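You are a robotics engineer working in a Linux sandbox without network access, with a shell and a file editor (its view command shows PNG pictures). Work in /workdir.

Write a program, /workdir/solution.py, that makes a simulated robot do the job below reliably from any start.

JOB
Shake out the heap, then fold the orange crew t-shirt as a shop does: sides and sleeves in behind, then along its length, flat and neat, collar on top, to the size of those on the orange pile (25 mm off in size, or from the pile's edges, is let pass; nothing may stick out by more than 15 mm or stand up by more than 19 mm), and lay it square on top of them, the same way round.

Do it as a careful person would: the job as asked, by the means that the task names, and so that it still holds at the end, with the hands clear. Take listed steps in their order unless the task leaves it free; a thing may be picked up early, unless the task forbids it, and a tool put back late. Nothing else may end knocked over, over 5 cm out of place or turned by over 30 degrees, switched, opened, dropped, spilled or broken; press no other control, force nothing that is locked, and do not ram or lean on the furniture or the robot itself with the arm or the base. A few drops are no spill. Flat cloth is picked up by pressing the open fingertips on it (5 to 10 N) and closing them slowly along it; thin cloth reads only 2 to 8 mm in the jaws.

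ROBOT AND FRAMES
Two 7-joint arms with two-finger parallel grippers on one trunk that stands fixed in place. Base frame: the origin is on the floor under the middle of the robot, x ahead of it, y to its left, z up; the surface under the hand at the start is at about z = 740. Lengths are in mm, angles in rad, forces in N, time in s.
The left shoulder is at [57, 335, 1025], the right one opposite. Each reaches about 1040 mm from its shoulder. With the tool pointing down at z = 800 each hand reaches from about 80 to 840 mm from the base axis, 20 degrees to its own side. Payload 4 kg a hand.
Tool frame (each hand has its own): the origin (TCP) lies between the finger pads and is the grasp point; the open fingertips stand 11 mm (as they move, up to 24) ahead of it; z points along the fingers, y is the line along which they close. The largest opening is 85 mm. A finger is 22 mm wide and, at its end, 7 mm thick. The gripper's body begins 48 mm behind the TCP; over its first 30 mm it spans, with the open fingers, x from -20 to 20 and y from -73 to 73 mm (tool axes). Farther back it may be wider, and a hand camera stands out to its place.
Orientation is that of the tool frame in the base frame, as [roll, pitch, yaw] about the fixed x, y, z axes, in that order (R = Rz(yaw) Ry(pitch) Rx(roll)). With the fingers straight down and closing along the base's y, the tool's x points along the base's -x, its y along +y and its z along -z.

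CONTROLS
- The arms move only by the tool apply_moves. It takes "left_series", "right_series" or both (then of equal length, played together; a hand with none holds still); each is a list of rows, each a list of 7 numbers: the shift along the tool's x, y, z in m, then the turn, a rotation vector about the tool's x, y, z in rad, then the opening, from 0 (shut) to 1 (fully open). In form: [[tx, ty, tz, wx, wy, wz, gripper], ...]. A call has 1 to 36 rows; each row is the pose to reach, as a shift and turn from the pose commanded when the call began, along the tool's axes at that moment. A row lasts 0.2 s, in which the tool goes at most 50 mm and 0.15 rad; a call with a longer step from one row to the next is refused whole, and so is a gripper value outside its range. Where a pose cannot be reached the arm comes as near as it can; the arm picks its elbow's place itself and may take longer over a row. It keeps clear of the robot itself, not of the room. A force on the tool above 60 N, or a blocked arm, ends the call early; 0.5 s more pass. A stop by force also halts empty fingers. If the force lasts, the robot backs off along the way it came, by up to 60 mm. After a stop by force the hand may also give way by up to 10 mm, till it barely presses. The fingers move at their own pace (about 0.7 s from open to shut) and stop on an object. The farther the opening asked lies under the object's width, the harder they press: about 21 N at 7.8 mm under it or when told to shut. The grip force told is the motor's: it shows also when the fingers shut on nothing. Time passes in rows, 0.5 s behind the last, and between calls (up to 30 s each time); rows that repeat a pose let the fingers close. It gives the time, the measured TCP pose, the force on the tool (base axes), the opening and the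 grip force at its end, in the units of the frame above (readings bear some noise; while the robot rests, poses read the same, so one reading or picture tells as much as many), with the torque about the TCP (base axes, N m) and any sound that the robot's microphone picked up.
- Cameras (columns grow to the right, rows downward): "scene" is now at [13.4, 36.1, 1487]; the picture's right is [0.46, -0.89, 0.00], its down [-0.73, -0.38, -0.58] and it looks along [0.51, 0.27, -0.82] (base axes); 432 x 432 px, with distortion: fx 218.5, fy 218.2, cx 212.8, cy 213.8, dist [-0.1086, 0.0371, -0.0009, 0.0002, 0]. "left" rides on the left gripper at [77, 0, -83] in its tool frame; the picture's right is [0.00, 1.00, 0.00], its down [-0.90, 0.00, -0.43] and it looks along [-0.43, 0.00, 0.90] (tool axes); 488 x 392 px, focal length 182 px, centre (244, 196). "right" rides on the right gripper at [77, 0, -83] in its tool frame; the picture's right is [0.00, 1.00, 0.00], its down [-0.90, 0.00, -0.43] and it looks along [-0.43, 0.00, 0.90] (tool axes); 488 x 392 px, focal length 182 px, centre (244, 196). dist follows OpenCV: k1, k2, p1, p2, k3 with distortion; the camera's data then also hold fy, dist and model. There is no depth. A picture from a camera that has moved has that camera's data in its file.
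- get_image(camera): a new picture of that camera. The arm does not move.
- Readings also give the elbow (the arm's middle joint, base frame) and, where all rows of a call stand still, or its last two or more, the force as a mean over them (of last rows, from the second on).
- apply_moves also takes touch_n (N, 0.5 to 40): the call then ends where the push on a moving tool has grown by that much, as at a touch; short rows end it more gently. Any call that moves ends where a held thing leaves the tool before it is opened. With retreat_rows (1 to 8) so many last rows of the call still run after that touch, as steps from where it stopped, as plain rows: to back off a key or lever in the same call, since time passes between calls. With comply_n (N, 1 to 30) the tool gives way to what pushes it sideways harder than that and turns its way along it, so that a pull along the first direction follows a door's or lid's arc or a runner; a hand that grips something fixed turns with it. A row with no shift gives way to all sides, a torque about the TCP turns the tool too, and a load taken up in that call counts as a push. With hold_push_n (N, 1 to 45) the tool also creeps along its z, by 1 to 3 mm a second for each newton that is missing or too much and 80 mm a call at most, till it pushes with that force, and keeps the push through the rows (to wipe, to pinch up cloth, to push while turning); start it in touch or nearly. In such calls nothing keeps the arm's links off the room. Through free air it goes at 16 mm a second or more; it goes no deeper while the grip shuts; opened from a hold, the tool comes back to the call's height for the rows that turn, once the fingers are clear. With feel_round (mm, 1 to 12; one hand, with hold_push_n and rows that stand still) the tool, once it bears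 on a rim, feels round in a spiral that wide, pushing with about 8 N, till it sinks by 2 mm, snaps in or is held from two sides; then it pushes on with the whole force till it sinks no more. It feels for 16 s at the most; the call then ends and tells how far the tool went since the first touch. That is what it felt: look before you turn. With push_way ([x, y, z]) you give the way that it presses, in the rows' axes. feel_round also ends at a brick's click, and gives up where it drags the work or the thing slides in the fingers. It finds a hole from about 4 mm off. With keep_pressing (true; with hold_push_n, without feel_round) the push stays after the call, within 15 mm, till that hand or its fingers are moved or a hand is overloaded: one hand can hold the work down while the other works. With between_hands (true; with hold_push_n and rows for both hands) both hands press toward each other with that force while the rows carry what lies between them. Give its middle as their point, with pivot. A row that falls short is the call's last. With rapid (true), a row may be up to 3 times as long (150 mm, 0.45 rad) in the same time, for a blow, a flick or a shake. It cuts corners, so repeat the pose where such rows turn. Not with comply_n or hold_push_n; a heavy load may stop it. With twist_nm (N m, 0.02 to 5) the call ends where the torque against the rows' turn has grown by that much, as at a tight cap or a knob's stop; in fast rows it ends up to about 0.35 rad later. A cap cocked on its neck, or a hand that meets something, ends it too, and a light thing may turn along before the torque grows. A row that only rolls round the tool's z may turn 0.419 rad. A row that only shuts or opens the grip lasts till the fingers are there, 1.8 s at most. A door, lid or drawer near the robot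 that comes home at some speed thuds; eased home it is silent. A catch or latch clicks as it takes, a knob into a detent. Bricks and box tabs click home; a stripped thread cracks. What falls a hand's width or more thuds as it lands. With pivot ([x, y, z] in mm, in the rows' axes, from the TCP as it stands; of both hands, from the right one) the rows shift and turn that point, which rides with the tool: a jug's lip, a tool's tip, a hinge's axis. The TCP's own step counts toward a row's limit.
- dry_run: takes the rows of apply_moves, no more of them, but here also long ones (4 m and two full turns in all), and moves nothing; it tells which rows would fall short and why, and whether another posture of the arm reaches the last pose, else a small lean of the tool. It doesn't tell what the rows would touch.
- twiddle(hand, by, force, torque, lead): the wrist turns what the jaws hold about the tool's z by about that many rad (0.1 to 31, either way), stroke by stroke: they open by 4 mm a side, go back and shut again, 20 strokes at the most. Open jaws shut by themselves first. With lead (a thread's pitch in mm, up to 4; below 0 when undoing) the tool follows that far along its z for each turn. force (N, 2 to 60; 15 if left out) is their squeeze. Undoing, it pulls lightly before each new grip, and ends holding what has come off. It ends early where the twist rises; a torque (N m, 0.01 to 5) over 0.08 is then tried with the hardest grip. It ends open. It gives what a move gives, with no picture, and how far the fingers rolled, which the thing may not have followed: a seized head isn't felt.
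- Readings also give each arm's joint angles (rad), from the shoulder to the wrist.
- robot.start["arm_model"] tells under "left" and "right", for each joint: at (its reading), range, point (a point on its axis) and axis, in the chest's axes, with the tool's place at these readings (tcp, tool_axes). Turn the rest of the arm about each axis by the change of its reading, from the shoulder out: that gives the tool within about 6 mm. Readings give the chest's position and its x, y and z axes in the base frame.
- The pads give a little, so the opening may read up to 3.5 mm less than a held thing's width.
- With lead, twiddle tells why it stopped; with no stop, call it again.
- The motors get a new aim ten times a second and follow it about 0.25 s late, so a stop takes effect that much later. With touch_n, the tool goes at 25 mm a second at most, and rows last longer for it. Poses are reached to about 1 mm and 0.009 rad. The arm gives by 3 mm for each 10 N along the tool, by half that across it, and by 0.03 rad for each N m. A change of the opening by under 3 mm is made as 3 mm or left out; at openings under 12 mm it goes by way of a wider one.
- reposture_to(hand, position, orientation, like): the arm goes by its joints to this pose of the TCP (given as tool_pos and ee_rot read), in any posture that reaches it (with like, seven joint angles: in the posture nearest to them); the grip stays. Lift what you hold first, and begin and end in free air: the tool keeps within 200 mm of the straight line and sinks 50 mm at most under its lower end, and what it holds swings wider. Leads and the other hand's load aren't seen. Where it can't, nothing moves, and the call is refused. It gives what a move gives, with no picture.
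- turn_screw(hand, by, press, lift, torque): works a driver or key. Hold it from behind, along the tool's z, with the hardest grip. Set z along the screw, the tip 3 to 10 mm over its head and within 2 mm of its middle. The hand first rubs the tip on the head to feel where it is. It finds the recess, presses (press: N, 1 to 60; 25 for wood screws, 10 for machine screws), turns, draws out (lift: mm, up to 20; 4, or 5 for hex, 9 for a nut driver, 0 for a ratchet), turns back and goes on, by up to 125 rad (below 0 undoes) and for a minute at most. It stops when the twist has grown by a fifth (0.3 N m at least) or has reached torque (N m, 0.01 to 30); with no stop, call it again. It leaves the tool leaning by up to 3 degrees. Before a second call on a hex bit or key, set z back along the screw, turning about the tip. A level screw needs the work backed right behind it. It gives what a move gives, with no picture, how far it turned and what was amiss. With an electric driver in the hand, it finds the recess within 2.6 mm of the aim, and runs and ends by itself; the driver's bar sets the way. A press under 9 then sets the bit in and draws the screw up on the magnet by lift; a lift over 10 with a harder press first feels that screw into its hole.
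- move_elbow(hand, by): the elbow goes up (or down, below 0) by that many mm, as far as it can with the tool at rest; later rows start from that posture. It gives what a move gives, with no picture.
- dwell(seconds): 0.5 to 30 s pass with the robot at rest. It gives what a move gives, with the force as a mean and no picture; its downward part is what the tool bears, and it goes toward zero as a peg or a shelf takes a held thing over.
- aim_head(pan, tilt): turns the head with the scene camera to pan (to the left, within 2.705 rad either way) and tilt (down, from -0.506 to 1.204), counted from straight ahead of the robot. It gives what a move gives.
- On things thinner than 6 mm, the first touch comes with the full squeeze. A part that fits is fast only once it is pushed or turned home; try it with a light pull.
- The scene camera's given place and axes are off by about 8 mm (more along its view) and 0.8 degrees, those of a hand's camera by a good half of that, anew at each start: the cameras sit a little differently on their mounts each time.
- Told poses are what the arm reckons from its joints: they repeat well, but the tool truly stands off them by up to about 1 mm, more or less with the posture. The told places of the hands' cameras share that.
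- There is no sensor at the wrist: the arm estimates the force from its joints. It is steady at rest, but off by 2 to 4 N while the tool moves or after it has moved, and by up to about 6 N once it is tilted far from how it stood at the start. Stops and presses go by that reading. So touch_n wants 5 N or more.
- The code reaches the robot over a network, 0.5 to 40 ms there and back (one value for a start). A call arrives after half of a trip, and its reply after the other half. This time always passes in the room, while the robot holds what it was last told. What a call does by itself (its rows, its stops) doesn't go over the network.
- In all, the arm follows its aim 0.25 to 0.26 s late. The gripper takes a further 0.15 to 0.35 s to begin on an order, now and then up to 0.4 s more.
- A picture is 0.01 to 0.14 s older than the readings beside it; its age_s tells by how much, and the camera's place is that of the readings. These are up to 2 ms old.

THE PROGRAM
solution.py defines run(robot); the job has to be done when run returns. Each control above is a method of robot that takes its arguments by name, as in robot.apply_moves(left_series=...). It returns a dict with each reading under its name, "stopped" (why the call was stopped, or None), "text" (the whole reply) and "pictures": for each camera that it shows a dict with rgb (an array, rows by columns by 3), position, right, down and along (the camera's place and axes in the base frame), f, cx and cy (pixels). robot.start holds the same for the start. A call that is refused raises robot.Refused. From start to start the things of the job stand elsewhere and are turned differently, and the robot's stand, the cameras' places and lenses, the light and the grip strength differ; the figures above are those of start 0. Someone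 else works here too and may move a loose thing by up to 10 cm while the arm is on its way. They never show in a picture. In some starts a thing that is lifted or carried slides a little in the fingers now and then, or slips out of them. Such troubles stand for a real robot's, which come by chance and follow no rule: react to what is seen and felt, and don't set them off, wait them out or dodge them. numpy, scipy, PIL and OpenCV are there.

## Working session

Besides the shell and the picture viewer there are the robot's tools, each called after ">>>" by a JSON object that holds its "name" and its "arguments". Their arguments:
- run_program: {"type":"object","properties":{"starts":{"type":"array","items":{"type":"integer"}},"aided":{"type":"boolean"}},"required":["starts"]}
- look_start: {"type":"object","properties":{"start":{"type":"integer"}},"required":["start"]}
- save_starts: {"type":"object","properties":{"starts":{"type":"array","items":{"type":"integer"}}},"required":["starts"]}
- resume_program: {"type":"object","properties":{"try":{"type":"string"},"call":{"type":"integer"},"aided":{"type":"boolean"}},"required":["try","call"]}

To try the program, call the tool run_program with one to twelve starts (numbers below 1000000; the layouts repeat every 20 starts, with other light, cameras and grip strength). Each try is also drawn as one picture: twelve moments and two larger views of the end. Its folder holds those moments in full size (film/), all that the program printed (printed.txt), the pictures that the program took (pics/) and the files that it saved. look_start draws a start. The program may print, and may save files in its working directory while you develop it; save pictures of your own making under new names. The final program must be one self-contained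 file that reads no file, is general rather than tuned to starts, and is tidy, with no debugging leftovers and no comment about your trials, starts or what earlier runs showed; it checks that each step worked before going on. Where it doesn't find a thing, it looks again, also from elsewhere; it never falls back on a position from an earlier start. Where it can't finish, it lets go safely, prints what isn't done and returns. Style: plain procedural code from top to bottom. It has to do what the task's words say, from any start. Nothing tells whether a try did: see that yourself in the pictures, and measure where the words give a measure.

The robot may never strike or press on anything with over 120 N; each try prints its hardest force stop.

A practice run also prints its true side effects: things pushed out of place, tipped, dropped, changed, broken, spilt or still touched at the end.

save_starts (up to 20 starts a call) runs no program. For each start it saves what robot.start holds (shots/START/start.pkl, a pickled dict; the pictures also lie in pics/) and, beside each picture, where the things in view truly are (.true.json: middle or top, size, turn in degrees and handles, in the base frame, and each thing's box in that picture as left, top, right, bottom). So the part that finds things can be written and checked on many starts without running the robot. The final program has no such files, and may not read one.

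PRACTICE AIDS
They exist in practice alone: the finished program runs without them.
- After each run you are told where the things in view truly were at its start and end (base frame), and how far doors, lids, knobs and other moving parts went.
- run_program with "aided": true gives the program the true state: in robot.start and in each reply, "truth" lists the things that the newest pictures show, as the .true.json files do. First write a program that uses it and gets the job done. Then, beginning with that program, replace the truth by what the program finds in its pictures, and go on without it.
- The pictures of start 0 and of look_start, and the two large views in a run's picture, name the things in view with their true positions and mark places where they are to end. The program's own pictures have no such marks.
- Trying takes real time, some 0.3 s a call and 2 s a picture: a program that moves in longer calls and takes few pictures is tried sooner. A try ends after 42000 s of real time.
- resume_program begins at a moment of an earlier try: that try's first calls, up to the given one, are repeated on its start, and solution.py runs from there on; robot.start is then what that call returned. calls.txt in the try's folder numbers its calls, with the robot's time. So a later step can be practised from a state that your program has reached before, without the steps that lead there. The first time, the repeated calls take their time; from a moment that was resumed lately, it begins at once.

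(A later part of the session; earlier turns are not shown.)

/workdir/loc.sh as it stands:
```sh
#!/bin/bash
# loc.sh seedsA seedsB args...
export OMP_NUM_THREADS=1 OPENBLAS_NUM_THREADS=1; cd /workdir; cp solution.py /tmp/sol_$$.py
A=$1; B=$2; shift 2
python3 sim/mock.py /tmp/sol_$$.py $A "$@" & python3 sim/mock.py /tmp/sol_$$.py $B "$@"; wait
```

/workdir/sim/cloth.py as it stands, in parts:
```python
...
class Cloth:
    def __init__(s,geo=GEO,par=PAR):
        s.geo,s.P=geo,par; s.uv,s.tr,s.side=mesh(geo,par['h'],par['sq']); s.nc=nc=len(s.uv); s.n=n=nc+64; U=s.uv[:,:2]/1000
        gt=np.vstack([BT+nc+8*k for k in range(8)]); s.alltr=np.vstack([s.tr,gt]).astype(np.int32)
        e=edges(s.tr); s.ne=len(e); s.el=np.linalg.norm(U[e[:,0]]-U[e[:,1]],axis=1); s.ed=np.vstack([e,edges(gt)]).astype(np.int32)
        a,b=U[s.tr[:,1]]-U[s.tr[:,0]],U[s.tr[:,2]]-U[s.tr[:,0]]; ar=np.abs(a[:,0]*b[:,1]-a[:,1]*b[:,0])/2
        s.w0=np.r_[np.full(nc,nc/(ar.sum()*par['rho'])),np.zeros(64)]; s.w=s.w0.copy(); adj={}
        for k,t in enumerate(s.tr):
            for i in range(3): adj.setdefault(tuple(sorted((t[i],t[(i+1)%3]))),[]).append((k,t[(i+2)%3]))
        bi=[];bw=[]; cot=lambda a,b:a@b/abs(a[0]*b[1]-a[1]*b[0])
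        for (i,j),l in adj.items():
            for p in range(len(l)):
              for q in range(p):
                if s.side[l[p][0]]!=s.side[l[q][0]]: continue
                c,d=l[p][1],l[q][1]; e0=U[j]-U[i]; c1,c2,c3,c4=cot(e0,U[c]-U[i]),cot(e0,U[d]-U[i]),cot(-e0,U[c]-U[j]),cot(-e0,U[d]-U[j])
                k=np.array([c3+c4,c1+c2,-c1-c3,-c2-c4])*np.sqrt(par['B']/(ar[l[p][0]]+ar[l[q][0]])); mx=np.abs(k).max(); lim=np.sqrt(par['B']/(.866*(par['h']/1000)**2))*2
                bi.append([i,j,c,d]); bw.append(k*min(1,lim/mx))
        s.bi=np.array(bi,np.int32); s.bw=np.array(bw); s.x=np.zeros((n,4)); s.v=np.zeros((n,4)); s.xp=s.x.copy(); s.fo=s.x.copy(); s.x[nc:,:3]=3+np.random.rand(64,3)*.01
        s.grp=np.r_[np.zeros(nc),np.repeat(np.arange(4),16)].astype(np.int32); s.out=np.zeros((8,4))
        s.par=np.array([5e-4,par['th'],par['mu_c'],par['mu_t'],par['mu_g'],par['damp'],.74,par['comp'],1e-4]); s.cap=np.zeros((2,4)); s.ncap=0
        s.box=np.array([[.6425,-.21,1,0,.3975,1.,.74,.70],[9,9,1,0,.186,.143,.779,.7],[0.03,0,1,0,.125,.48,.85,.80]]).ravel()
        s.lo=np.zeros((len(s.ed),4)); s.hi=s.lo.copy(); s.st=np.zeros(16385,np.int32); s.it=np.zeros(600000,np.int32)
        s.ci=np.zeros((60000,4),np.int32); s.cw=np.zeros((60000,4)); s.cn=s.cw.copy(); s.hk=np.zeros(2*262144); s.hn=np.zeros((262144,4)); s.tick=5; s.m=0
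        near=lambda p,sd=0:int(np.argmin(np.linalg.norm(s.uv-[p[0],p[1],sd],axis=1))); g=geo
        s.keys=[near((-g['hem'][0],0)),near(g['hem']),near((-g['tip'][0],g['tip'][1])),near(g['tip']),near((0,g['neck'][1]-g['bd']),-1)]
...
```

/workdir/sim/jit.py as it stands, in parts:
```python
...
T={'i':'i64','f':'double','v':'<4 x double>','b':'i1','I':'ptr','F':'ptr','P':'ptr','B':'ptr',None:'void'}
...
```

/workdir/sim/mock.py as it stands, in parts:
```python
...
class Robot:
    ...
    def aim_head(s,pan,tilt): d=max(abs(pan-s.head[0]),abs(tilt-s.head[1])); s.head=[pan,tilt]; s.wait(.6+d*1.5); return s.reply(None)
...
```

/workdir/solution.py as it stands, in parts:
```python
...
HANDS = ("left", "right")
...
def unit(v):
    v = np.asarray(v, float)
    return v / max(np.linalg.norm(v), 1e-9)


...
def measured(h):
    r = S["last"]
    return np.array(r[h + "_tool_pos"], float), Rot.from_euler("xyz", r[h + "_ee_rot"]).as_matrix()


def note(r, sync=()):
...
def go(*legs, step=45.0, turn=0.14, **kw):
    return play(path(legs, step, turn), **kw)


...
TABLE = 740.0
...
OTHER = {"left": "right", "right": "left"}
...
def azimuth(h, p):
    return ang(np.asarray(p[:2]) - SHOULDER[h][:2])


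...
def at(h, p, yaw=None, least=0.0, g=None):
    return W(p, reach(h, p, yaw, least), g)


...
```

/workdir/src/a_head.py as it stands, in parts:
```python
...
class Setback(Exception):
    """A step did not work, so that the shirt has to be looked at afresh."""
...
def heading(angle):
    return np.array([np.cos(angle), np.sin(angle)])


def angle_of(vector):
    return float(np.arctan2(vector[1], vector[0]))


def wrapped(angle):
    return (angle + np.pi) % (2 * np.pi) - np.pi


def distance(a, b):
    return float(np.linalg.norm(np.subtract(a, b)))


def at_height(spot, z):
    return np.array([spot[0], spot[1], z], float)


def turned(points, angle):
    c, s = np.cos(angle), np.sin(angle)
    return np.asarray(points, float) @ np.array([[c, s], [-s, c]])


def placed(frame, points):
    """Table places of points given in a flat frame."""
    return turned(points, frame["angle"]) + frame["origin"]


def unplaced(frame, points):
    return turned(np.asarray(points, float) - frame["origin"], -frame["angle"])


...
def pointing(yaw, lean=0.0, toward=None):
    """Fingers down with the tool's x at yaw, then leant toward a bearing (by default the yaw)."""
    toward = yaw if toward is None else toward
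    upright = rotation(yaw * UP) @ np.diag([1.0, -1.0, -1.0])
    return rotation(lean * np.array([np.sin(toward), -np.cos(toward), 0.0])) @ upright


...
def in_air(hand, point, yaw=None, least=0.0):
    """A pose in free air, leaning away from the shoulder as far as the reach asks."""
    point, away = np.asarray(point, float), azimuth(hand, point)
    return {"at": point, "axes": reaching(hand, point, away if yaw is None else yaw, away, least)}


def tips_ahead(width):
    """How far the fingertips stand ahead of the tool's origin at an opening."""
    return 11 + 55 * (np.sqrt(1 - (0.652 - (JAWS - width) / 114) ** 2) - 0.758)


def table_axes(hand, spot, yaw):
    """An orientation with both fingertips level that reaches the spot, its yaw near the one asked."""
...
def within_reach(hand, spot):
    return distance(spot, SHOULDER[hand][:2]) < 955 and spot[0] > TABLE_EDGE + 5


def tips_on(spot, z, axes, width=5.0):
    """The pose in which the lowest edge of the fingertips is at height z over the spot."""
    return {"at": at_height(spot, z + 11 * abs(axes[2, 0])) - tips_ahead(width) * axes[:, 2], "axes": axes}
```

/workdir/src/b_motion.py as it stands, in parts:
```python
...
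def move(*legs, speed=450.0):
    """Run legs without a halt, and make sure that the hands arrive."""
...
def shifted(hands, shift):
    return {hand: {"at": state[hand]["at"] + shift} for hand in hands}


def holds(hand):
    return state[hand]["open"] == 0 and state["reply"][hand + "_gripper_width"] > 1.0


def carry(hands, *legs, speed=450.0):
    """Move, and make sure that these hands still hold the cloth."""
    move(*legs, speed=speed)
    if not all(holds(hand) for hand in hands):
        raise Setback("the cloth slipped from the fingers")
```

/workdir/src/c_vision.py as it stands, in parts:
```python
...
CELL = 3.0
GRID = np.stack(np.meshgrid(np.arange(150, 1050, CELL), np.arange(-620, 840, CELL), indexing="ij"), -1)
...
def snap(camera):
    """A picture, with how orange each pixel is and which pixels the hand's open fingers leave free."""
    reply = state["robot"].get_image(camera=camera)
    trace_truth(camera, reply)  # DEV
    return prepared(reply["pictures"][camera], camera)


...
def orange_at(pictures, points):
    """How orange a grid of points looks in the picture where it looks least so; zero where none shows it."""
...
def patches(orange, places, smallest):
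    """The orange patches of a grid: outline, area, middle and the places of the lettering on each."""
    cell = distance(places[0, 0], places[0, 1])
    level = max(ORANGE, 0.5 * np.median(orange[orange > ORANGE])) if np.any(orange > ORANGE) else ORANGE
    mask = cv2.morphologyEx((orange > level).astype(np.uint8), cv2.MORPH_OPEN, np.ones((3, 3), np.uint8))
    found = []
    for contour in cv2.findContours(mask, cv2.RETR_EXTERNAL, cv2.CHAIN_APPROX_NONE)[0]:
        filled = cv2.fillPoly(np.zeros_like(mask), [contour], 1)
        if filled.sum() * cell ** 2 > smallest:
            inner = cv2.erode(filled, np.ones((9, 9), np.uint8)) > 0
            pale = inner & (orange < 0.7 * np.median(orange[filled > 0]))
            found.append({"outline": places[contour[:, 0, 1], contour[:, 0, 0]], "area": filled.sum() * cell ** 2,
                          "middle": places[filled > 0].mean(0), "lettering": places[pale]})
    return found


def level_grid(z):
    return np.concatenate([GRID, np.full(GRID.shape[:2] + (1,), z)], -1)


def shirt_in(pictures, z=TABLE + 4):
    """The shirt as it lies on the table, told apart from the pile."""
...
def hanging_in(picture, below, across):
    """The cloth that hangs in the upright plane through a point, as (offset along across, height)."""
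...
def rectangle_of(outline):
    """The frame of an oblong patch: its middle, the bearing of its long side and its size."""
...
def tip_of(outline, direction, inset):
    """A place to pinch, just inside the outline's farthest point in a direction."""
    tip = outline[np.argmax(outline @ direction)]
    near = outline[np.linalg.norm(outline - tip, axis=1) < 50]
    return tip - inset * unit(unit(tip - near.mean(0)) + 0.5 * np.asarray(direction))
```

View /workdir/view/a.png

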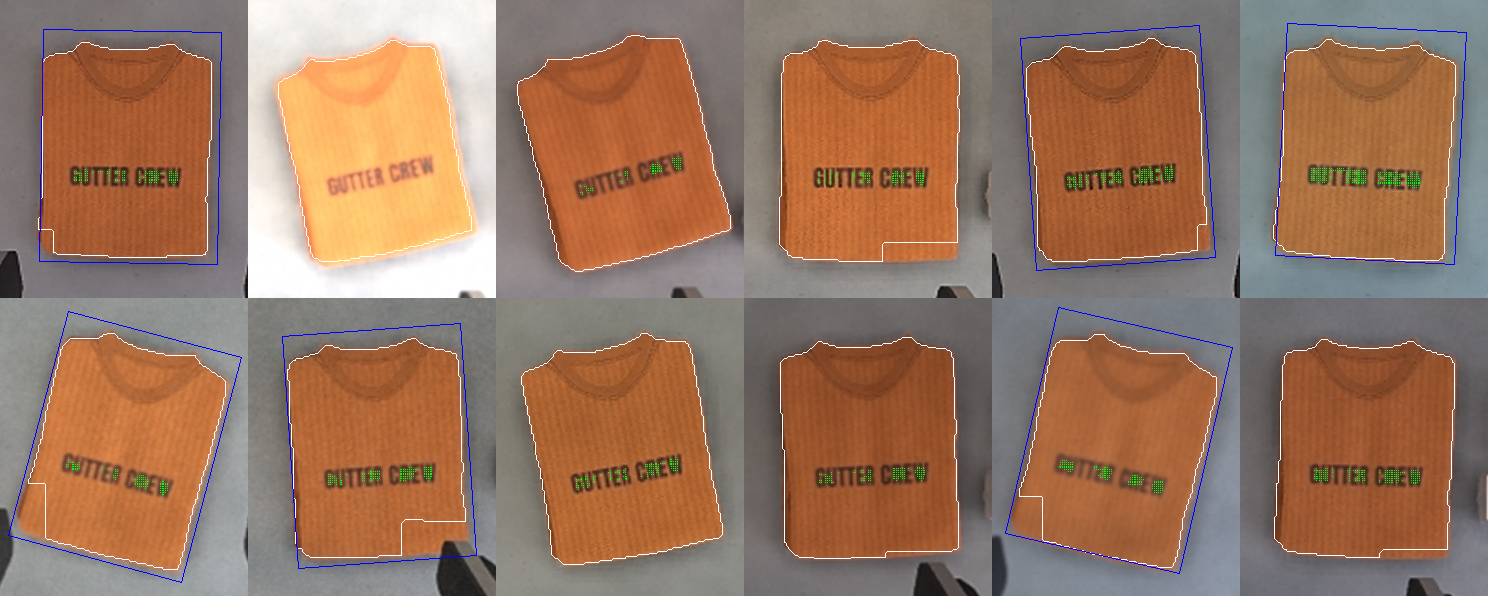

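```bash
cd /workdir; sed -i 's/pale = inner & (orange < 0.7 \* np/pale = inner \& (orange < 0.8 * np/' src/c_vision.py
cat > src/d_fit.py <<'E'


# ---------------------------------------------------------------- the shirt's pattern

# Half the outline of the shirt lying flat, as (across from the middle, up from the hem).
HALF_PATTERN = np.array([(0, 650), (25, 652), (50, 659), (75, 672), (210, 620), (365, 500),
                         (298, 392), (255, 415), (255, 0), (0, 0)], float)
PATTERN = np.vstack([HALF_PATTERN[::-1], HALF_PATTERN[1:-1] * [-1, 1]])
HALF_WIDTH, LENGTH, LETTERING = 255.0, 672.0, 457.0


def resample(polygon, step, smooth=7.0):
    """Evenly spaced points round a closed polygon, and their outward normals."""
    closed = np.vstack([polygon, polygon[:1]]).astype(float)
    along = np.r_[0, np.cumsum(np.linalg.norm(np.diff(closed, axis=0), axis=1))]
    marks = np.linspace(0, along[-1], max(int(along[-1] / step), 8), endpoint=False)
    points = np.stack([np.interp(marks, along, closed[:, k]) for k in (0, 1)], 1)
    tangent = gaussian_filter1d(points, smooth / step, axis=0, order=1, mode="wrap")
    normals = np.sign(cv2.contourArea(points.astype(np.float32), True)) * tangent[:, ::-1] * [1, -1]
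    return points, normals / (np.linalg.norm(normals, axis=1, keepdims=True) + 1e-9)


EDGE, EDGE_NORMALS = resample(PATTERN, 10)
EDGE_WEIGHT = np.where(EDGE[:, 1] < 380, 0.55, np.where(np.abs(EDGE[:, 0]) < 90, 2.0, 1.2))


def settle(fit, rim, normals, tree):
    """Slide and turn the pattern onto a rim, noting how well each point of its edge is met."""
    for width in (24, 18, 14, 12, 10, 10, 10):
        points = placed(fit, EDGE)
        far, i = tree.query(np.hstack([points, 22 * turned(EDGE_NORMALS, fit["angle"])]))
        fit["met"] = np.exp(-0.5 * (far / width) ** 2)
        weight = fit["met"] + 1e-6
        middle = weight @ points / weight.sum()
        arm = points - middle
        rows = np.c_[normals[i], (arm[:, 0] * normals[i, 1] - arm[:, 1] * normals[i, 0]) / 200]
        gap = ((rim[i] - points) * normals[i]).sum(1)
        step = np.linalg.solve(rows.T @ (rows * weight[:, None]) + 0.3 * np.eye(3), rows.T @ (gap * weight))
        fit["origin"] = turned(fit["origin"] - middle, step[2] / 200) + middle + step[:2]
        fit["angle"] += step[2] / 200
    return fit


def depth_in(polygon, points):
    """How far each point lies inside the polygon; below zero outside."""
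    polygon = np.asarray(polygon, np.float32)
    return np.array([cv2.pointPolygonTest(polygon, (float(x), float(y)), True) for x, y in points])


def filling(outline, step):
    low = outline.min(0)
    mask = np.zeros(((outline.max(0) - low) / step).astype(int) + 2, np.uint8)
    cv2.fillPoly(mask, [np.round((outline - low) / step).astype(np.int32)[:, ::-1]], 1)
    return np.argwhere(mask) * step + low


def fit_pattern(shirt):
    """The pose of the pattern that explains most of the outline of a partly open shirt."""
    rim, normals = resample(shirt["outline"], 4)
    tree = cKDTree(np.hstack([rim, 22 * normals]))
    guesses = []
    for angle in np.arange(0, 2 * np.pi, 0.07):
        i, j = np.nonzero(turned(EDGE_NORMALS, angle) @ normals[::2].T > 0.94)
        cells = np.round((rim[::2][j] - turned(EDGE - [0, LETTERING], angle)[i]) / 12).astype(int)
        low = cells.min(0)
        votes = np.zeros(cells.max(0) - low + 1, np.float32)
        np.add.at(votes, tuple((cells - low).T), EDGE_WEIGHT[i])
        votes = cv2.GaussianBlur(votes, (0, 0), 0.9)
        best = np.unravel_index(votes.argmax(), votes.shape)
        guesses.append((votes.max(), angle, (best + low) * 12.0 - turned([0, LETTERING], angle)))
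    inner = filling(shirt["outline"], 15)
    fits = []
    for _, angle, origin in sorted(guesses, key=lambda guess: -guess[0])[:36]:
        fit = settle({"angle": angle, "origin": origin}, rim, normals, tree)
        spill = np.mean(depth_in(PATTERN, unplaced(fit, inner)) < -15)
        in_band = np.all(np.abs(unplaced(fit, shirt["lettering"]) - [0, LETTERING]) < [110, 40], axis=1)
        fit["ink"] = in_band.sum() * CELL ** 2
        fit["score"] = 10 * fit["met"] @ EDGE_WEIGHT - 2500 * spill + min(fit["ink"] / 8, 150)
        fits.append(fit)
    return max(fits, key=lambda fit: fit["score"])


def share_met(fit, across, up):
    """How well the shirt follows the pattern's edge within a range across and a range up."""
    part = (EDGE[:, 0] >= min(across)) & (EDGE[:, 0] <= max(across)) & (EDGE[:, 1] >= up[0]) & (EDGE[:, 1] <= up[1])
    return float(fit["met"][part].mean())


def top_edge(across):
    return float(np.interp(abs(across), HALF_PATTERN[:6, 0], HALF_PATTERN[:6, 1]))


def shoulder_spot(fit, side):
    """A place to pinch near one shoulder where the top edge lies free, or None."""
    for across in (215, 240, 190, 265, 290, 170, 315, 335, 150):
        if share_met(fit, (side * (across - 25), side * (across + 25)), (500, LENGTH)) > 0.55:
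            return placed(fit, [side * (across - 6), top_edge(across) - 12])
    return None


def hem_is_free(fit):
    """Whether both corners of the hem lie where the pattern has them."""
    return all(share_met(fit, (side * 150, side * HALF_WIDTH), (0, 100)) > 0.45 for side in (-1, 1))
E
cat > src/e_steps.py <<'E'


# ---------------------------------------------------------------- handling cloth

LAYER = 2.0


def camera_over(hand, spot, z, yaw=None, lean=0.42):
    """The pose, with open jaws, that puts the hand's camera at a height over a spot."""
    axes = pointing(azimuth(hand, spot) if yaw is None else yaw, lean)
    return {"at": at_height(spot, z) - axes @ CAMERA_ON_HAND, "axes": axes, "open": JAWS}


def watching():
    return {"left": camera_over("left", (400, 380), 1400, 0.0, 0.36), "right": camera_over("right", (380, -20), 1330, 1.0)}


def look():
    """Take the empty hands up, and find the shirt with both their cameras."""
    move(watching(), {}, speed=650.0)
    return shirt_in([snap(hand) for hand in HANDS])


def press_and_shut(spots, axes, width, layers):
    """Set the open fingertips on the cloth, close them along it and lift a little."""
    level = TABLE + LAYER * layers - 2.5
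    above = {hand: {**tips_on(spots[hand], level + 70, axes[hand], width), "open": width} for hand in spots}
    move(above, {}, {**{hand: tips_on(spots[hand], level, axes[hand], width) for hand in spots}, "speed": 200.0}, speed=650.0)
    pressing = {}
    for hand in spots:
        excess = state["reply"][hand + "_wrist_force"][2] - 8.0
        z = max(level + np.clip(excess / 3.3, -3.0, 10.0), TABLE + 1.0)
        pressing[hand] = {**tips_on(spots[hand], z - 1.0, axes[hand], width / 2), "open": 0.6 * width}
    lifted = {hand: {"at": pressing[hand]["at"] + 25 * UP} for hand in spots}
    move(pressing, {hand: {"open": 0.0} for hand in spots}, {}, lifted)


def pinch(spots, yaws, inward, width=46.0, layers=2):
    """Pinch the cloth at a spot for each hand; a hand that misses tries again farther in."""
    axes = {hand: table_axes(hand, spots[hand], yaws[hand]) for hand in spots}
    for deeper in (0, 14):
        empty = {hand: spots[hand] + deeper * unit(inward - spots[hand]) for hand in spots if not holds(hand)}
        if empty:
            press_and_shut(empty, axes, width + deeper, layers)
    if not all(holds(hand) for hand in spots):
        raise Setback("the fingers closed on nothing")


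def let_go(hands, away=(0.0, 0.0)):
    """Open the jaws where they are, and take them up clear of the cloth."""
    move({hand: {"open": 40.0} for hand in hands}, {}, shifted(hands, at_height(away, 25)), shifted(hands, at_height(away, 110)))


def shake(hands, times):
    carry(hands, *[shifted(hands, -110 * UP), shifted(hands, 0 * UP)] * times, {"rows": 2}, speed=600.0)


def abreast(middle, z, span, bearing, yaw=0.0):
    """Both hands in the air, span apart, across a bearing; yaw is counted from the bearing."""
    return {hand: in_air(hand, at_height(middle + SIDE[hand] * span / 2 * heading(bearing + np.pi / 2), z), bearing + yaw)
            for hand in HANDS}


def hands_apart():
    return distance(state["left"]["at"] + 15 * state["left"]["axes"][:, 2], state["right"]["at"] + 15 * state["right"]["axes"][:, 2])


# ---------------------------------------------------------------- shaking out

HANGING_HEIGHT = 1545.0
# For each hand: where it lets the shirt hang, the way it then draws it, and where the other hand waits.
DRAWING = {"left": ((520, 90), 1.5, (400, -260)), "right": ((430, 260), -0.62, (470, 640))}


def take_lowest_point(hand):
    """Hang and shake the shirt from one hand, trail it onto the table, and pinch its end with the other.

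    Gives the length of cloth between the hands.
    """
    other = OTHER[hand]
    spot, bearing, aside = DRAWING[hand]
    spot, way = np.array(spot, float), heading(bearing)
    legs = [shifted([hand], 80 * UP), {hand: in_air(hand, at_height(spot, 1150)), other: in_air(other, at_height(aside, 1080))}]
    if holds(other):
        legs += [{other: {"open": JAWS}}]
    carry([hand], *legs, {hand: in_air(hand, at_height(spot, HANGING_HEIGHT))}, speed=600.0)
    shake([hand], 2)
    picture = snap("scene")
    across = heading(angle_of(spot - picture["position"][:2]) + np.pi / 2)
    length = np.clip(HANGING_HEIGHT - hanging_in(picture, state[hand]["at"], across)["outline"][:, 1].min(), 400, 800)
    log("hang", hand, length)  # DEV
    touch = TABLE + length
    carry([hand], {hand: in_air(hand, at_height(spot, touch - 15))},
          {hand: in_air(hand, at_height(spot + 110 * way, touch - 50))},
          {hand: in_air(hand, at_height(spot + 430 * way, max(touch - 260, 950))), other: camera_over(other, spot + 90 * way - 90 * heading(azimuth(other, spot)), 1130)}, {})
    shirt = shirt_in([snap(other)])
    tip = tip_of(shirt["outline"], -way, 14)
    log("tip", tip)  # DEV
    if not within_reach(other, tip) or distance(tip, state[hand]["at"][:2]) < 130:
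        raise Setback("the end of the shirt is out of reach")
    pinch({other: tip}, {other: bearing}, tip + 100 * way)
    return length


def lay_down(start, bearing, travel, depth, span, yaw=0.0):
    """Lower the hanging shirt till it touches, then draw it out flat along a bearing and let go."""
    start, way = np.array(start, float), heading(bearing)
    slide = max(travel - depth, 0)
    course = [(0, depth + 25), (0, depth + 25), (15, depth - 5), (110, depth - 35),
              (slide + 0.5 * depth, 0.56 * depth), (travel - 110, 125), (travel, 40)]
    carry(HANDS, *[abreast(start + gone * way, TABLE + height, span, bearing, yaw) for gone, height in course], {})
    let_go(HANDS, 20 * way)


def raise_between(span, yaw=0.0, z=1440.0):
    """Lift the shirt between both hands, shake it, and give its picture as it hangs."""
    middle = np.array([500.0, 300.0])
    carry(HANDS, shifted(HANDS, 70 * UP), abreast(middle, 1130, min(span, hands_apart() + 100), 0.0, yaw), abreast(middle, z, span, 0.0, yaw), speed=550.0)
    shake(HANDS, 2)
    return hanging_in(snap("scene"), at_height(middle, z), np.array([0.0, 1.0]))


def open_from_point(spot, shirt, regrips):
    """Pick the shirt up at one point, find far corners by hanging it, and lay it out between two of them."""
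    hand = "left"
    pinch({hand: spot}, {hand: angle_of(shirt["middle"] - spot)}, shirt["middle"], width=56.0, layers=3)
    for _ in range(regrips):
        length = take_lowest_point(hand)
        hand = OTHER[hand]
    span = min(length - 60, 690)
    depth = 1440 - raise_between(span)["outline"][:, 1].min()
    log("depth", depth)  # DEV
    lay_down((290, 370), 0.0, min(depth + 110, 570), np.clip(depth, 300, 680), span)


def turn_about(span):
    """Lay the shirt down sideways and take it again with the hands changed over."""
    middle = np.array([520.0, 0.0])
    span = min(span, 440)
    def apart(y, z, sense):
        return {hand: in_air(hand, at_height(middle + [sense * SIDE[hand] * span / 2, y], z)) for hand in HANDS}
    carry(HANDS, abreast(middle + [0, 230], 1360, span, np.pi / 4), apart(270, 1350, -1), apart(280, 1050, -1), apart(150, 880, -1), apart(40, TABLE + 40, -1), {})
    spots = {OTHER[hand]: (state[hand]["at"] + 18 * state[hand]["axes"][:, 2])[:2] + [0, 6] for hand in HANDS}
    let_go(HANDS)
    move({"left": in_air("left", [450, 330, 1000]), "right": in_air("right", [450, -230, 1000])}, speed=650.0)
    pinch(spots, {hand: azimuth(hand, spots[hand]) for hand in HANDS}, middle + [0, 200], width=56.0)
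    carry(HANDS, apart(100, 900, 1), abreast(middle + [0, 220], 1050, span, -np.pi / 4))


def lay_from_shoulders(fit, spots):
    """Hold the shirt by its shoulders with its front to the robot, and lay it face up with the hem near."""
    first, second = sorted(spots, key=lambda spot: -(spot @ heading(1.15)))
    span = distance(first, second)
    spots = {"left": first, "right": second}
    up = fit["angle"] + np.pi / 2
    pinch(spots, {hand: up + np.pi / 2 for hand in HANDS}, placed(fit, [0, 300]))
    front_to_robot = None
    if fit["ink"] > 500 or fit["score"] > 1450:
        front_to_robot = (fit["ink"] > 500) == (unplaced(fit, first)[0] < 0)
    if front_to_robot is None:
        hanging = raise_between(span)
        ink = np.sum(np.all(np.abs(hanging["lettering"] - [0, 1290]) < [130, 90], axis=1)) * 16
        log("hanging ink", ink)  # DEV
        front_to_robot = ink > 500
    elif not front_to_robot:
        carry(HANDS, shifted(HANDS, 70 * UP), abreast(np.array([500.0, 280.0]), 1130, span, 0.0))
    log("front to robot", front_to_robot)  # DEV
    if not front_to_robot:
        turn_about(span)
        span = min(span, 440)
    if state["left"]["at"][2] < 1400:
        raise_between(span)
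    depth = np.mean([unplaced(fit, spot)[1] for spot in spots.values()]) + 15
    lay_down((262, 290), 0.0, 640, depth, span)


def lay_from_hem(fit):
    """Hold the shirt by the corners of its hem, and lay it face down with the collar near."""
    corners = sorted(placed(fit, [(-HALF_WIDTH + 14, 12), (HALF_WIDTH - 14, 12)]), key=lambda spot: -spot[1])
    pinch(dict(zip(HANDS, corners)), {hand: fit["angle"] for hand in HANDS}, placed(fit, [0, 250]))
    span = distance(*corners) - 2
    raise_between(span, np.pi / 2, 1480.0)
    lay_down((240, 357), -0.17, LENGTH - 25, LENGTH, span, np.pi / 2)


def lies_ready(fit):
    """Whether the shirt lies flat and face down, with its collar to the robot."""
    return (fit["ink"] < 500 and abs(wrapped(fit["angle"] - np.pi / 2)) < 0.45 and share_met(fit, (-150, 150), (600, LENGTH)) > 0.45
            and all(share_met(fit, (side * 240, side * 260), (30, 370)) > 0.5 for side in (-1, 1)) and hem_is_free(fit))


def shake_out():
    """Open the shirt out until it lies ready for folding; gives its outline and the pattern's place."""
    lost = 0
    while True:
        check_time()
        shirt = look()
        fit = fit_pattern(shirt)
        log_fit(fit, shirt)  # DEV
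        shoulders = [shoulder_spot(fit, side) for side in (-1, 1)]
        sure = fit["score"] > 840
        if sure and lies_ready(fit):
            return shirt, fit
        hem_in_reach = all(within_reach(hand, placed(fit, [-SIDE[hand] * 240, 12])) for hand in HANDS)
        if sure and fit["ink"] > 500 and abs(wrapped(fit["angle"] + np.pi / 2)) < 0.6 and hem_is_free(fit) and hem_in_reach:
            lay_from_hem(fit)
        elif sure and all(spot is not None for spot in shoulders) and all(
                within_reach(hand, spot) for hand, spot in zip(HANDS, sorted(shoulders, key=lambda spot: -(spot @ heading(1.15))))):
            lay_from_shoulders(fit, shoulders)
        else:
            tips = [placed(fit, [side * 347, 497]) for side in (-1, 1) if share_met(fit, (side * 300, side * 365), (400, 560)) > 0.6]
            tips = [tip for tip in tips if sure and within_reach("left", tip)]
            reachable = np.array([point for point in shirt["outline"] if within_reach("left", point - [15, 0])])
            if tips:
                open_from_point(tips[0], shirt, 1)
            else:
                open_from_point(tip_of(reachable, heading(np.pi - 0.5 * (lost % 3)), 18), shirt, 2 if shirt["area"] < 130000 else 1)
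                lost += 1
E
cat > src/f_fold.py <<'E'


# ---------------------------------------------------------------- folding

FOLD_ALLOWANCE = 9.0  # a fold's roll takes up cloth, so that it ends this far inside its mirror line


def swing_over(targets, arch, top):
    """Carry what the hands hold in a low arch to a target for each, and set it down at a height."""
    starts = {hand: (state[hand]["at"] + tips_ahead(5) * state[hand]["axes"][:, 2])[:2] for hand in targets}
    legs = []
    for phase in np.linspace(0, np.pi, 9)[1:]:
        leg = {}
        for hand, target in targets.items():
            spot = starts[hand] + (target - starts[hand]) * (1 - np.cos(phase)) / 2
            z = TABLE + top + arch * distance(target, starts[hand]) / 2 * np.sin(phase)
            leg[hand] = tips_on(spot, z, table_axes(hand, spot, angle_of(state[hand]["axes"][:, 0])))
        legs.append(leg)
    carry(list(targets), *legs, {}, speed=380.0)


def fold_in(fit, point, line):
    """Fold the cloth at a point of the pattern over a line along the shirt."""
    side = np.sign(point[0])
    pinch({"left": placed(fit, point)}, {"left": fit["angle"] + np.pi / 2}, placed(fit, [0, point[1]]), width=40.0)
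    swing_over({"left": placed(fit, [2 * side * line - point[0], point[1]])}, 0.6, 16)
    let_go(["left"], turned([-side * 15, 0], fit["angle"]))


def fold_sides(shirt, fit):
    """Fold each side onto the back: first its sleeve, then its corner of the hem."""
    line = state["pile"]["size"][1] / 2 + FOLD_ALLOWANCE
    local = unplaced(fit, shirt["outline"])
    for side in (1, -1):
        sleeve = local[(local[:, 1] > 440) & (local[:, 1] < 560)]
        tip = sleeve[np.argmax(side * sleeve[:, 0])]
        fold_in(fit, tip - [side * 15, 0], line)
        peek("sleeve")  # DEV
        hem = local[(local[:, 1] > 15) & (local[:, 1] < 60)]
        fold_in(fit, np.array([side * (np.max(side * hem[:, 0]) - 11), 22]), line)
        peek("corner")  # DEV


def strip_in(shirt, fit):
    """The pattern's frame, set square on the folded shirt, and the outline in it."""
    local = unplaced(fit, shirt["outline"])
    low, high = local[:, 1].min(), local[:, 1].max()
    body = local[(local[:, 1] > low + 40) & (local[:, 1] < high - 70)]
    middle = np.mean([np.polyfit(*body[side * body[:, 0] > 0].T[::-1], 1) for side in (-1, 1)], axis=0)
    frame = {"origin": placed(fit, [middle[1], 0]), "angle": fit["angle"] - middle[0]}
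    return frame, unplaced(frame, shirt["outline"])


def edge_at(local, across, sense):
    """How far up (sense 1) or down (-1) the outline reaches at a place across."""
    return sense * np.max(sense * local[np.abs(local[:, 0] - across) < 12, 1])


def fold_length(shirt, fit):
    """Fold the hem up over the back, so that the packet is as long as those on the pile."""
    frame, local = strip_in(shirt, fit)
    crease = local[:, 1].max() - state["pile"]["size"][0] - FOLD_ALLOWANCE
    across = {hand: SIDE[hand] * VARIANT["hem"] for hand in VARIANT["hands"]}
    points = {hand: np.array([across[hand], edge_at(local, across[hand], -1) + 14]) for hand in across}
    pinch({hand: placed(frame, points[hand]) for hand in points}, {hand: frame["angle"] + np.pi / 2 for hand in points},
          placed(frame, [0, 300]), width=VARIANT["hemw"], layers=4)
    swing_over({hand: placed(frame, [points[hand][0], 2 * crease - points[hand][1]]) for hand in points}, 0.75, 32)
    let_go(list(points), turned([0, 15], frame["angle"]))


def flip_onto_pile(shirt, fit):
    """Lift the packet by its fold, and lay it on the pile with its front up and its collar away."""
    pile = state["pile"]
    frame, local = strip_in(shirt, fit)
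    half = VARIANT["grip"]
    points = {hand: np.array([SIDE[hand] * half, edge_at(local, SIDE[hand] * half, -1) + 16]) for hand in HANDS}
    length = local[:, 1].max() - np.mean([points[hand][1] for hand in HANDS])
    spots = {hand: placed(frame, points[hand]) for hand in HANDS}
    pinch(spots, {hand: frame["angle"] + np.pi * (hand == "left") for hand in HANDS}, placed(frame, [0, 500]), width=60.0, layers=6)
    yaws = {hand: angle_of(state[hand]["axes"][:, 0]) - frame["angle"] + np.pi / 2 for hand in HANDS}

    def holding(middle, z, bearing):
        poses = {}
        for hand in HANDS:
            tips = at_height(middle + SIDE[hand] * half * heading(bearing + np.pi / 2), z)
            axes = in_air(hand, tips, bearing + yaws[hand], 0.25)["axes"]
            poses[hand] = {"at": tips - tips_ahead(5) * axes[:, 2], "axes": axes}
        return poses

    start, bearing = np.mean(list(spots.values()), axis=0), frame["angle"] - np.pi / 2
    clear = pile["top"] + length + 40
    rising = [holding(start - 0.8 * length * (1 - np.cos(phase)) * heading(bearing), TABLE + 25 + length * np.sin(phase), bearing)
              for phase in (0.4, 0.8, 1.2, 1.57)]
    far, near = pile["size"][0] / 2, -pile["size"][0] / 2 + 18
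    carry(HANDS, *rising, holding(start - 0.6 * length * heading(bearing), clear, bearing),
          holding(placed(pile, [far, 0]), clear, pile["angle"]), {"rows": 3}, speed=300.0)
    peek("over pile", True)  # DEV
    course = [(far, length - 5), (far - 70, length - 22), (far - 0.52 * length, 0.6 * length), (near + 70, 100), (near, 22)]
    carry(HANDS, *[holding(placed(pile, [along, 0]), pile["top"] + height, pile["angle"]) for along, height in course], {}, speed=220.0)
    let_go(HANDS, -12 * heading(pile["angle"]))


def z_lay(shirt, fit):
    pile = state["pile"]
    frame, local = strip_in(shirt, fit)
    half = VARIANT["grip"]
    points = {hand: np.array([SIDE[hand] * half, edge_at(local, SIDE[hand] * half, 1) - 26]) for hand in HANDS}
    length = np.mean([points[hand][1] for hand in HANDS]) - np.percentile(local[:, 1], 4)
    beyond = local[:, 1].max() - np.mean([points[hand][1] for hand in HANDS])
    spots = {hand: placed(frame, points[hand]) for hand in HANDS}
    for hand in HANDS:
        spots[hand][0] = max(spots[hand][0], TABLE_EDGE + 12)
    pinch(spots, {hand: frame["angle"] + np.pi / 2 for hand in HANDS}, placed(frame, [0, 500]), width=50.0, layers=4)

    def holding(middle, z, bearing):
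        poses = {}
        for hand in HANDS:
            tips = at_height(middle + SIDE[hand] * half * heading(bearing + np.pi / 2), z)
            axes = in_air(hand, tips, bearing, 0.2)["axes"]
            poses[hand] = {"at": tips - tips_ahead(5) * axes[:, 2], "axes": axes}
        return poses

    start, bearing = np.mean(list(spots.values()), axis=0), frame["angle"] - np.pi / 2
    L = pile["size"][0]
    upper = L - beyond
    lower = length - upper - 25
    hem = -L / 2 + lower + 15
    clear = pile["top"] + length + 30
    carry(HANDS, holding(start + 100 * heading(bearing), 950, bearing), holding(start + 380 * heading(bearing), 1300, bearing), holding(start + 400 * heading(bearing) + [0, -100], clear, bearing),
          holding(placed(pile, [hem, 0]), clear, pile["angle"]), {"rows": 4}, speed=300.0)
    peek("over pile", True)  # DEV
    course = [(hem, length - 5), (hem - 70, length - 22), (-L / 2 - 25, upper + 35), (-L / 2, upper + 10)]
    course += [(-L / 2 + upper * np.sin(t), 25 + 0.9 * upper * np.cos(t)) for t in (0.4, 0.8, 1.2, 1.57)]
    carry(HANDS, *[holding(placed(pile, [along, 0]), pile["top"] + height, pile["angle"]) for along, height in course], {}, speed=220.0)
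    let_go(HANDS, 12 * heading(pile["angle"]))
E
cat > src/g_run.py <<'E'


# ---------------------------------------------------------------- the job

def check_time():
    if state["reply"]["clock"] > TIME_LIMIT:
        raise TimeoutError


def find_pile():
    """Find the pile with the right hand's camera, and look at it again from straight above."""
    spot = np.array([480.0, -230.0])
    for _ in range(2):
        move({"right": camera_over("right", spot, 1270, 0.0)}, {}, speed=650.0)
        found = patches(orange_at([snap("right")], level_grid(TABLE + 32)), GRID, 50000)
        pile = rectangle_of(min(found, key=lambda patch: patch["middle"][1])["outline"])
        spot, last = pile["origin"] - [150, 0], spot
        if distance(spot, last) < 70:
            break
    state["pile"] = {"origin": placed(pile, [6, 0]), "angle": pile["angle"], "size": pile["size"] + [16, 10], "top": TABLE + 39}
    log("pile", state["pile"])  # DEV


def free_hands():
    """Set down whatever the hands hold, and open them."""
    held = [hand for hand in HANDS if holds(hand)]
    try:
        if len(held) == 2:
            span = min(hands_apart(), 500)
            move(abreast(np.array([450.0, 330.0]), 1100, span, 0.0), abreast(np.array([700.0, 330.0]), TABLE + 110, span, 0.0))
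        elif held:
            other = OTHER[held[0]]
            move(shifted([other], 60 * UP), {other: in_air(other, at_height(DRAWING[held[0]][2], 1080)), held[0]: in_air(held[0], [480, 280, 1100])},
                 {held[0]: in_air(held[0], [620, 280, TABLE + 130])})
    except Setback:
        pass
    let_go(HANDS)


def begin(robot):
    state.update(robot=robot, reply=robot.start)
    for hand in HANDS:
        state[hand] = {**measured(hand), "open": JAWS}
    move({hand: {"at": np.array([450.0, y, 1150.0]), "axes": pointing(np.pi / 2)} for hand, y in (("left", 450), ("right", -100))},
         {"left": watching()["left"], "right": camera_over("right", (480, -230), 1270, 0.0)}, speed=650.0)
    note(robot.aim_head(pan=0.3, tilt=0.6))
    find_pile()


def fold_and_lay(shirt, fit):
    fold_sides(shirt, fit)
    shirt = look()
    profile("strip")  # DEV
    if VARIANT["way"] == "z":
        z_lay(shirt, fit)
    else:
        fold_length(shirt, fit)
        shirt = look()
        profile("packet")  # DEV
        flip_onto_pile(shirt, fit)
    move({"left": camera_over("left", state["pile"]["origin"] + [-100, 330], 1200, -0.9), "right": camera_over("right", state["pile"]["origin"] - [150, 0], 1270, 0.0)}, {})
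    snap("left"), snap("right")
    profile("end")  # DEV


def run(robot):
    begin(robot)
    while True:
        try:
            fold_and_lay(*shake_out())
            return
        except Setback as setback:
            log("SETBACK", setback)  # DEV
            free_hands()
        except TimeoutError:
            print("out of time")
            return
E
cat > src/z_dev.py <<'E'


import os, re, time
START = int(re.findall(r"\d+", os.getcwd())[-1])
TIME_LIMIT = float(os.environ.get("TL", 230))
VARIANT = [dict(way="flip", hands=HANDS, hem=115, hemw=50.0, grip=85), dict(way="z", grip=118),
           dict(way="flip", hands=HANDS, hem=80, hemw=50.0, grip=100), dict(way="flip", hands=["left"], hem=0, hemw=85.0, grip=85)][int(os.environ.get("VAR", START % 4))]
LOG = open("log.txt", "w", buffering=1)


def brief(x):
    if isinstance(x, dict):
        return "{" + " ".join("%s=%s" % (k, brief(v)) for k, v in x.items()) + "}"
    if isinstance(x, (np.ndarray, list, tuple)):
        return "[" + ",".join(brief(v) for v in x) + "]"
    return ("%.0f" if abs(x) > 8 else "%.2f") % x if isinstance(x, (float, np.floating)) else str(x)


def log(*a):
    print("%.1f" % state["reply"]["clock"], *[brief(x) for x in a], file=LOG)


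def trace(rows, r):
    import inspect
    who = [f.function for f in inspect.stack()[2:7] if f.function not in ("move", "carry", "<module>")][:2]
    log("  .", "<".join(who), len(next(iter(rows.values()))), *["| %s %s F%s w%.1f lag%.0f q%s" % (h[0], brief(r[h + "_tool_pos"]), np.round(r[h + "_wrist_force"]).astype(int).tolist(), r[h + "_gripper_width"], lag(h, rows[h][-1]), np.round(r[h + "_joint angles"], 1).tolist()) for h in rows], r["stopped"] or "")
    state.setdefault("tape", []).append({h: [(p["at"].tolist(), p["axes"].tolist(), p["open"]) for p in v] for h, v in rows.items()})
    if "/local/" in os.getcwd():
        import json
        json.dump(state["tape"], open("tape.json", "w"))


def trace_truth(camera, r):
    t = r.get("truth") or []
    t = t["things"] if isinstance(t, dict) else t
    log("  pic", camera, *[{k: v for k, v in th.items() if k not in ("name", "box")} for th in t if camera != "right" or state.get("all") if th["name"].startswith("orange") or state.get("all")])


def log_fit(fit, shirt):
    log("FIT", dict(score=fit["score"], origin=fit["origin"], angle=wrapped(fit["angle"]), ink=fit["ink"], area=shirt["area"] / 1000, neck=share_met(fit, (-85, 85), (600, 700)),
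                    sh=[share_met(fit, (s * 85, s * 200), (600, 700)) for s in (-1, 1)], sl=[share_met(fit, (s * 200, s * 400), (380, 700)) for s in (-1, 1)],
                    side=[share_met(fit, (s * 240, s * 260), (30, 370)) for s in (-1, 1)], hem=[share_met(fit, (s * 150, s * 255), (0, 100)) for s in (-1, 1)]))


def peek(tag, both=False):
    log(tag)
    snap("scene")


def profile(tag):
    log(tag)
    state["all"] = tag == "end"
    snap("scene")


def from_flat(robot):
    begin(robot)
    shirt = look()
    fit = fit_pattern(shirt)
    log_fit(fit, shirt)
    fold_and_lay(shirt, fit)
E
cat > build.sh <<'E'
#!/bin/bash
cd /workdir; cat src/[a-g]_*.py src/z_dev.py > solution.py
E
chmod +x build.sh; ./build.sh
sed -i 's/\[.6425,-.21,1,0,.3975,1.,.74,.70\]/[.6425,-.21,1,0,.3975,1.,.74,.0]/' sim/cloth.py
cat > lg.sh <<'E'
#!/bin/bash
# lg.sh DIR [all]
if [ -n "$2" ]; then sed 's/ q\[[^]]*\]//g; s/ F\[0, 0, 0\]//g; s/ lag[0-3]\b//g' $1/log.txt | cut -c1-$2; else grep -v "   \. \|   pic" $1/log.txt | cut -c1-200; fi
grep -v "mock\] pin" $1/printed.txt | tail -12 | cut -c1-200
E
chmod +x lg.sh; time ./loc.sh 0 1 aided=1; ./lg.sh local/m_0; ./lg.sh local/m_1
```

```text
4.9 pile {origin=[595,-197] angle=-0.02 size=[389,295] top=779}
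6.4 FIT {score=350 origin=[91,-130] angle=-0.81 ink=0.00 area=62 neck=0.81 sh=[0.20,0.13] sl=[0.00,0.00] side=[0.00,0.00] hem=[0.00,0.00]}
13.9 hang left 661
16.4 tip [553,75]
24.1 hang right 705
26.6 tip [536,275]
33.6 depth 412
40.6 FIT {score=1015 origin=[1008,100] angle=0.69 ink=0.00 area=196 neck=0.69 sh=[0.93,0.23] sl=[0.93,0.23] side=[0.03,0.00] hem=[0.00,0.00]}
47.3 SETBACK the fingers closed on nothing
53.1 FIT {score=620 origin=[241,-123] angle=-0.94 ink=0.00 area=101 neck=0.53 sh=[0.54,0.80] sl=[0.41,0.09] side=[0.00,0.00] hem=[0.00,0.00]}
60.6 hang left 769
62.9 tip [550,157]
70.6 hang right 765
72.9 tip [515,239]
79.9 depth 316
86.7 FIT {score=471 origin=[829,744] angle=3.00 ink=0.00 area=162 neck=0.08 sh=[0.00,0.96] sl=[0.00,0.74] side=[0.00,0.11] hem=[0.00,0.00]}
97.3 hang left 697
99.8 tip [580,179]
107.2 depth 420
114.3 FIT {score=588 origin=[1067,98] angle=0.69 ink=0.00 area=178 neck=0.62 sh=[0.72,0.36] sl=[0.20,0.06] side=[0.46,0.00] hem=[0.00,0.00]}
122.1 hang left 753
124.4 tip [626,147]
134.7 depth 400
141.7 FIT {score=581 origin=[111,-308] angle=-1.08 ink=0.00 area=95 neck=0.23 sh=[0.88,0.00] sl=[0.62,0.00] side=[0.34,0.00] hem=[0.00,0.00]}
150.4 hang left 657
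152.9 tip [529,155]
160.6 hang right 541
163.5 tip [505,286]
170.5 depth 348
177.5 FIT {score=529 origin=[936,730] angle=2.79 ink=0.00 area=110 neck=0.61 sh=[0.00,0.29] sl=[0.00,0.67] side=[0.00,0.08] hem=[0.00,0.00]}
185.0 hang left 625
187.7 tip [600,69]
195.6 hang right 689
198.1 tip [554,287]
205.1 depth 316
211.9 FIT {score=646 origin=[1085,569] angle=2.03 ink=0.00 area=134 neck=0.59 sh=[0.69,0.76] sl=[0.21,0.09] side=[0.00,0.31] hem=[0.00,0.00]}
220.8 hang left 800
223.1 tip [488,242]
233.3 depth 264
out of time
END t=239 active=225 real=380 maxF=31 {'arms': (-49, 146.6), 'mast': (20, 43.6), 'table': (44, 45.6), 'wall': (185, 112.4), 'self': (123, 8.2)}
4.9 pile {origin=[673,-251] angle=0.23 size=[391,295] top=779}
6.4 FIT {score=431 origin=[731,708] angle=2.41 ink=0.00 area=66 neck=0.32 sh=[0.93,0.00] sl=[0.33,0.00] side=[0.01,0.00] hem=[0.00,0.00]}
13.7 hang left 400
16.6 tip [638,258]
24.2 hang right 657
26.7 tip [457,273]
33.5 depth 460
40.8 FIT {score=528 origin=[861,760] angle=-3.10 ink=0.00 area=177 neck=0.16 sh=[0.00,0.96] sl=[0.00,0.67] side=[0.00,0.10] hem=[0.00,0.00]}
52.4 hang left 709
54.9 tip [517,183]
65.1 depth 352
72.4 FIT {score=609 origin=[1109,198] angle=1.25 ink=0.00 area=155 neck=0.81 sh=[0.10,0.46] sl=[0.02,0.45] side=[0.04,0.00] hem=[0.00,0.00]}
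80.7 hang left 793
83.0 tip [437,366]
93.2 depth 280
99.9 FIT {score=740 origin=[1007,118] angle=0.90 ink=0.00 area=161 neck=0.62 sh=[0.74,0.54] sl=[0.40,0.15] side=[0.26,0.00] hem=[0.00,0.00]}
107.3 hang left 629
110.0 tip [606,120]
120.1 depth 420
127.1 FIT {score=490 origin=[868,-38] angle=0.38 ink=0.00 area=175 neck=0.65 sh=[0.85,0.47] sl=[0.26,0.00] side=[0.01,0.00] hem=[0.00,0.00]}
134.6 hang left 665
137.1 tip [549,113]
144.5 depth 360
151.7 FIT {score=445 origin=[555,-504] angle=0.59 ink=0.00 area=95 neck=0.50 sh=[0.00,0.43] sl=[0.00,0.57] side=[0.00,0.00] hem=[0.00,0.00]}
159.4 hang left 497
162.3 tip [389,56]
169.2 SETBACK a hand could not get to its place
176.2 FIT {score=584 origin=[373,-229] angle=-0.64 ink=0.00 area=86 neck=0.49 sh=[0.62,0.00] sl=[0.63,0.00] side=[0.00,0.00] hem=[0.00,0.00]}
183.7 hang left 545
186.6 tip [554,101]
193.5 SETBACK a hand could not get to its place
200.6 FIT {score=527 origin=[590,-230] angle=0.36 ink=0.00 area=76 neck=0.13 sh=[0.00,0.80] sl=[0.00,0.71] side=[0.00,0.00] hem=[0.00,0.00]}
208.0 hang left 445
211.1 tip [573,135]
218.0 SETBACK a hand could not get to its place
225.1 FIT {score=452 origin=[946,13] angle=1.23 ink=0.00 area=92 neck=0.27 sh=[0.00,0.88] sl=[0.00,0.32] side=[0.00,0.30] hem=[0.00,0.00]}
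232.5 hang left 605
235.2 tip [531,150]
242.1 SETBACK a hand could not get to its place
  [mock] SHORT left 49 0.22 [ 470.  640. 1080.] [-3.05 -0.75 -1.64  1.14 -0.78  1.68  0.65]
  [mock] SHORT left 49 0.22 [ 470.  640. 1080.] [-3.05 -0.75 -1.64  1.14 -0.78  1.68  0.65]
  [mock] SHORT left 26 0.14 [ 502.  611. 1212.] [-3.05 -0.63 -1.66  0.83 -0.69  1.83  0.56]
  [mock] SHORT left 28 0.15 [ 502.  611. 1212.] [-3.05 -0.62 -1.66  0.82 -0.69  1.83  0.56]
  [mock] SHORT left 49 0.22 [ 470.  640. 1080.] [-3.05 -0.74 -1.65  1.14 -0.77  1.67  0.65]
  [mock] SHORT left 49 0.22 [ 470.  640. 1080.] [-3.05 -0.74 -1.65  1.14 -0.77  1.67  0.65]
  [mock] SHORT left 49 0.22 [ 470.  640. 1080.] [-3.05 -0.74 -1.65  1.14 -0.77  1.67  0.65]
  [mock] SHORT left 49 0.22 [ 470.  640. 1080.] [-3.05 -0.74 -1.65  1.14 -0.77  1.67  0.65]
  [mock] SHORT left 26 0.14 [ 502.  611. 1212.] [-3.05 -0.63 -1.66  0.83 -0.7   1.83  0.56]
  [mock] SHORT left 28 0.15 [ 502.  611. 1212.] [-3.05 -0.63 -1.66  0.82 -0.7   1.84  0.56]
out of time
END t=248 active=235 real=414 maxF=31 {'arms': (-16, 167.2), 'mast': (-16, 155.6), 'table': (27, 38.0), 'wall': (143, 38.8), 'self': (134, 227.8)}
real	7m10.846s
user	13m36.429s
sys	0m1.496s
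```

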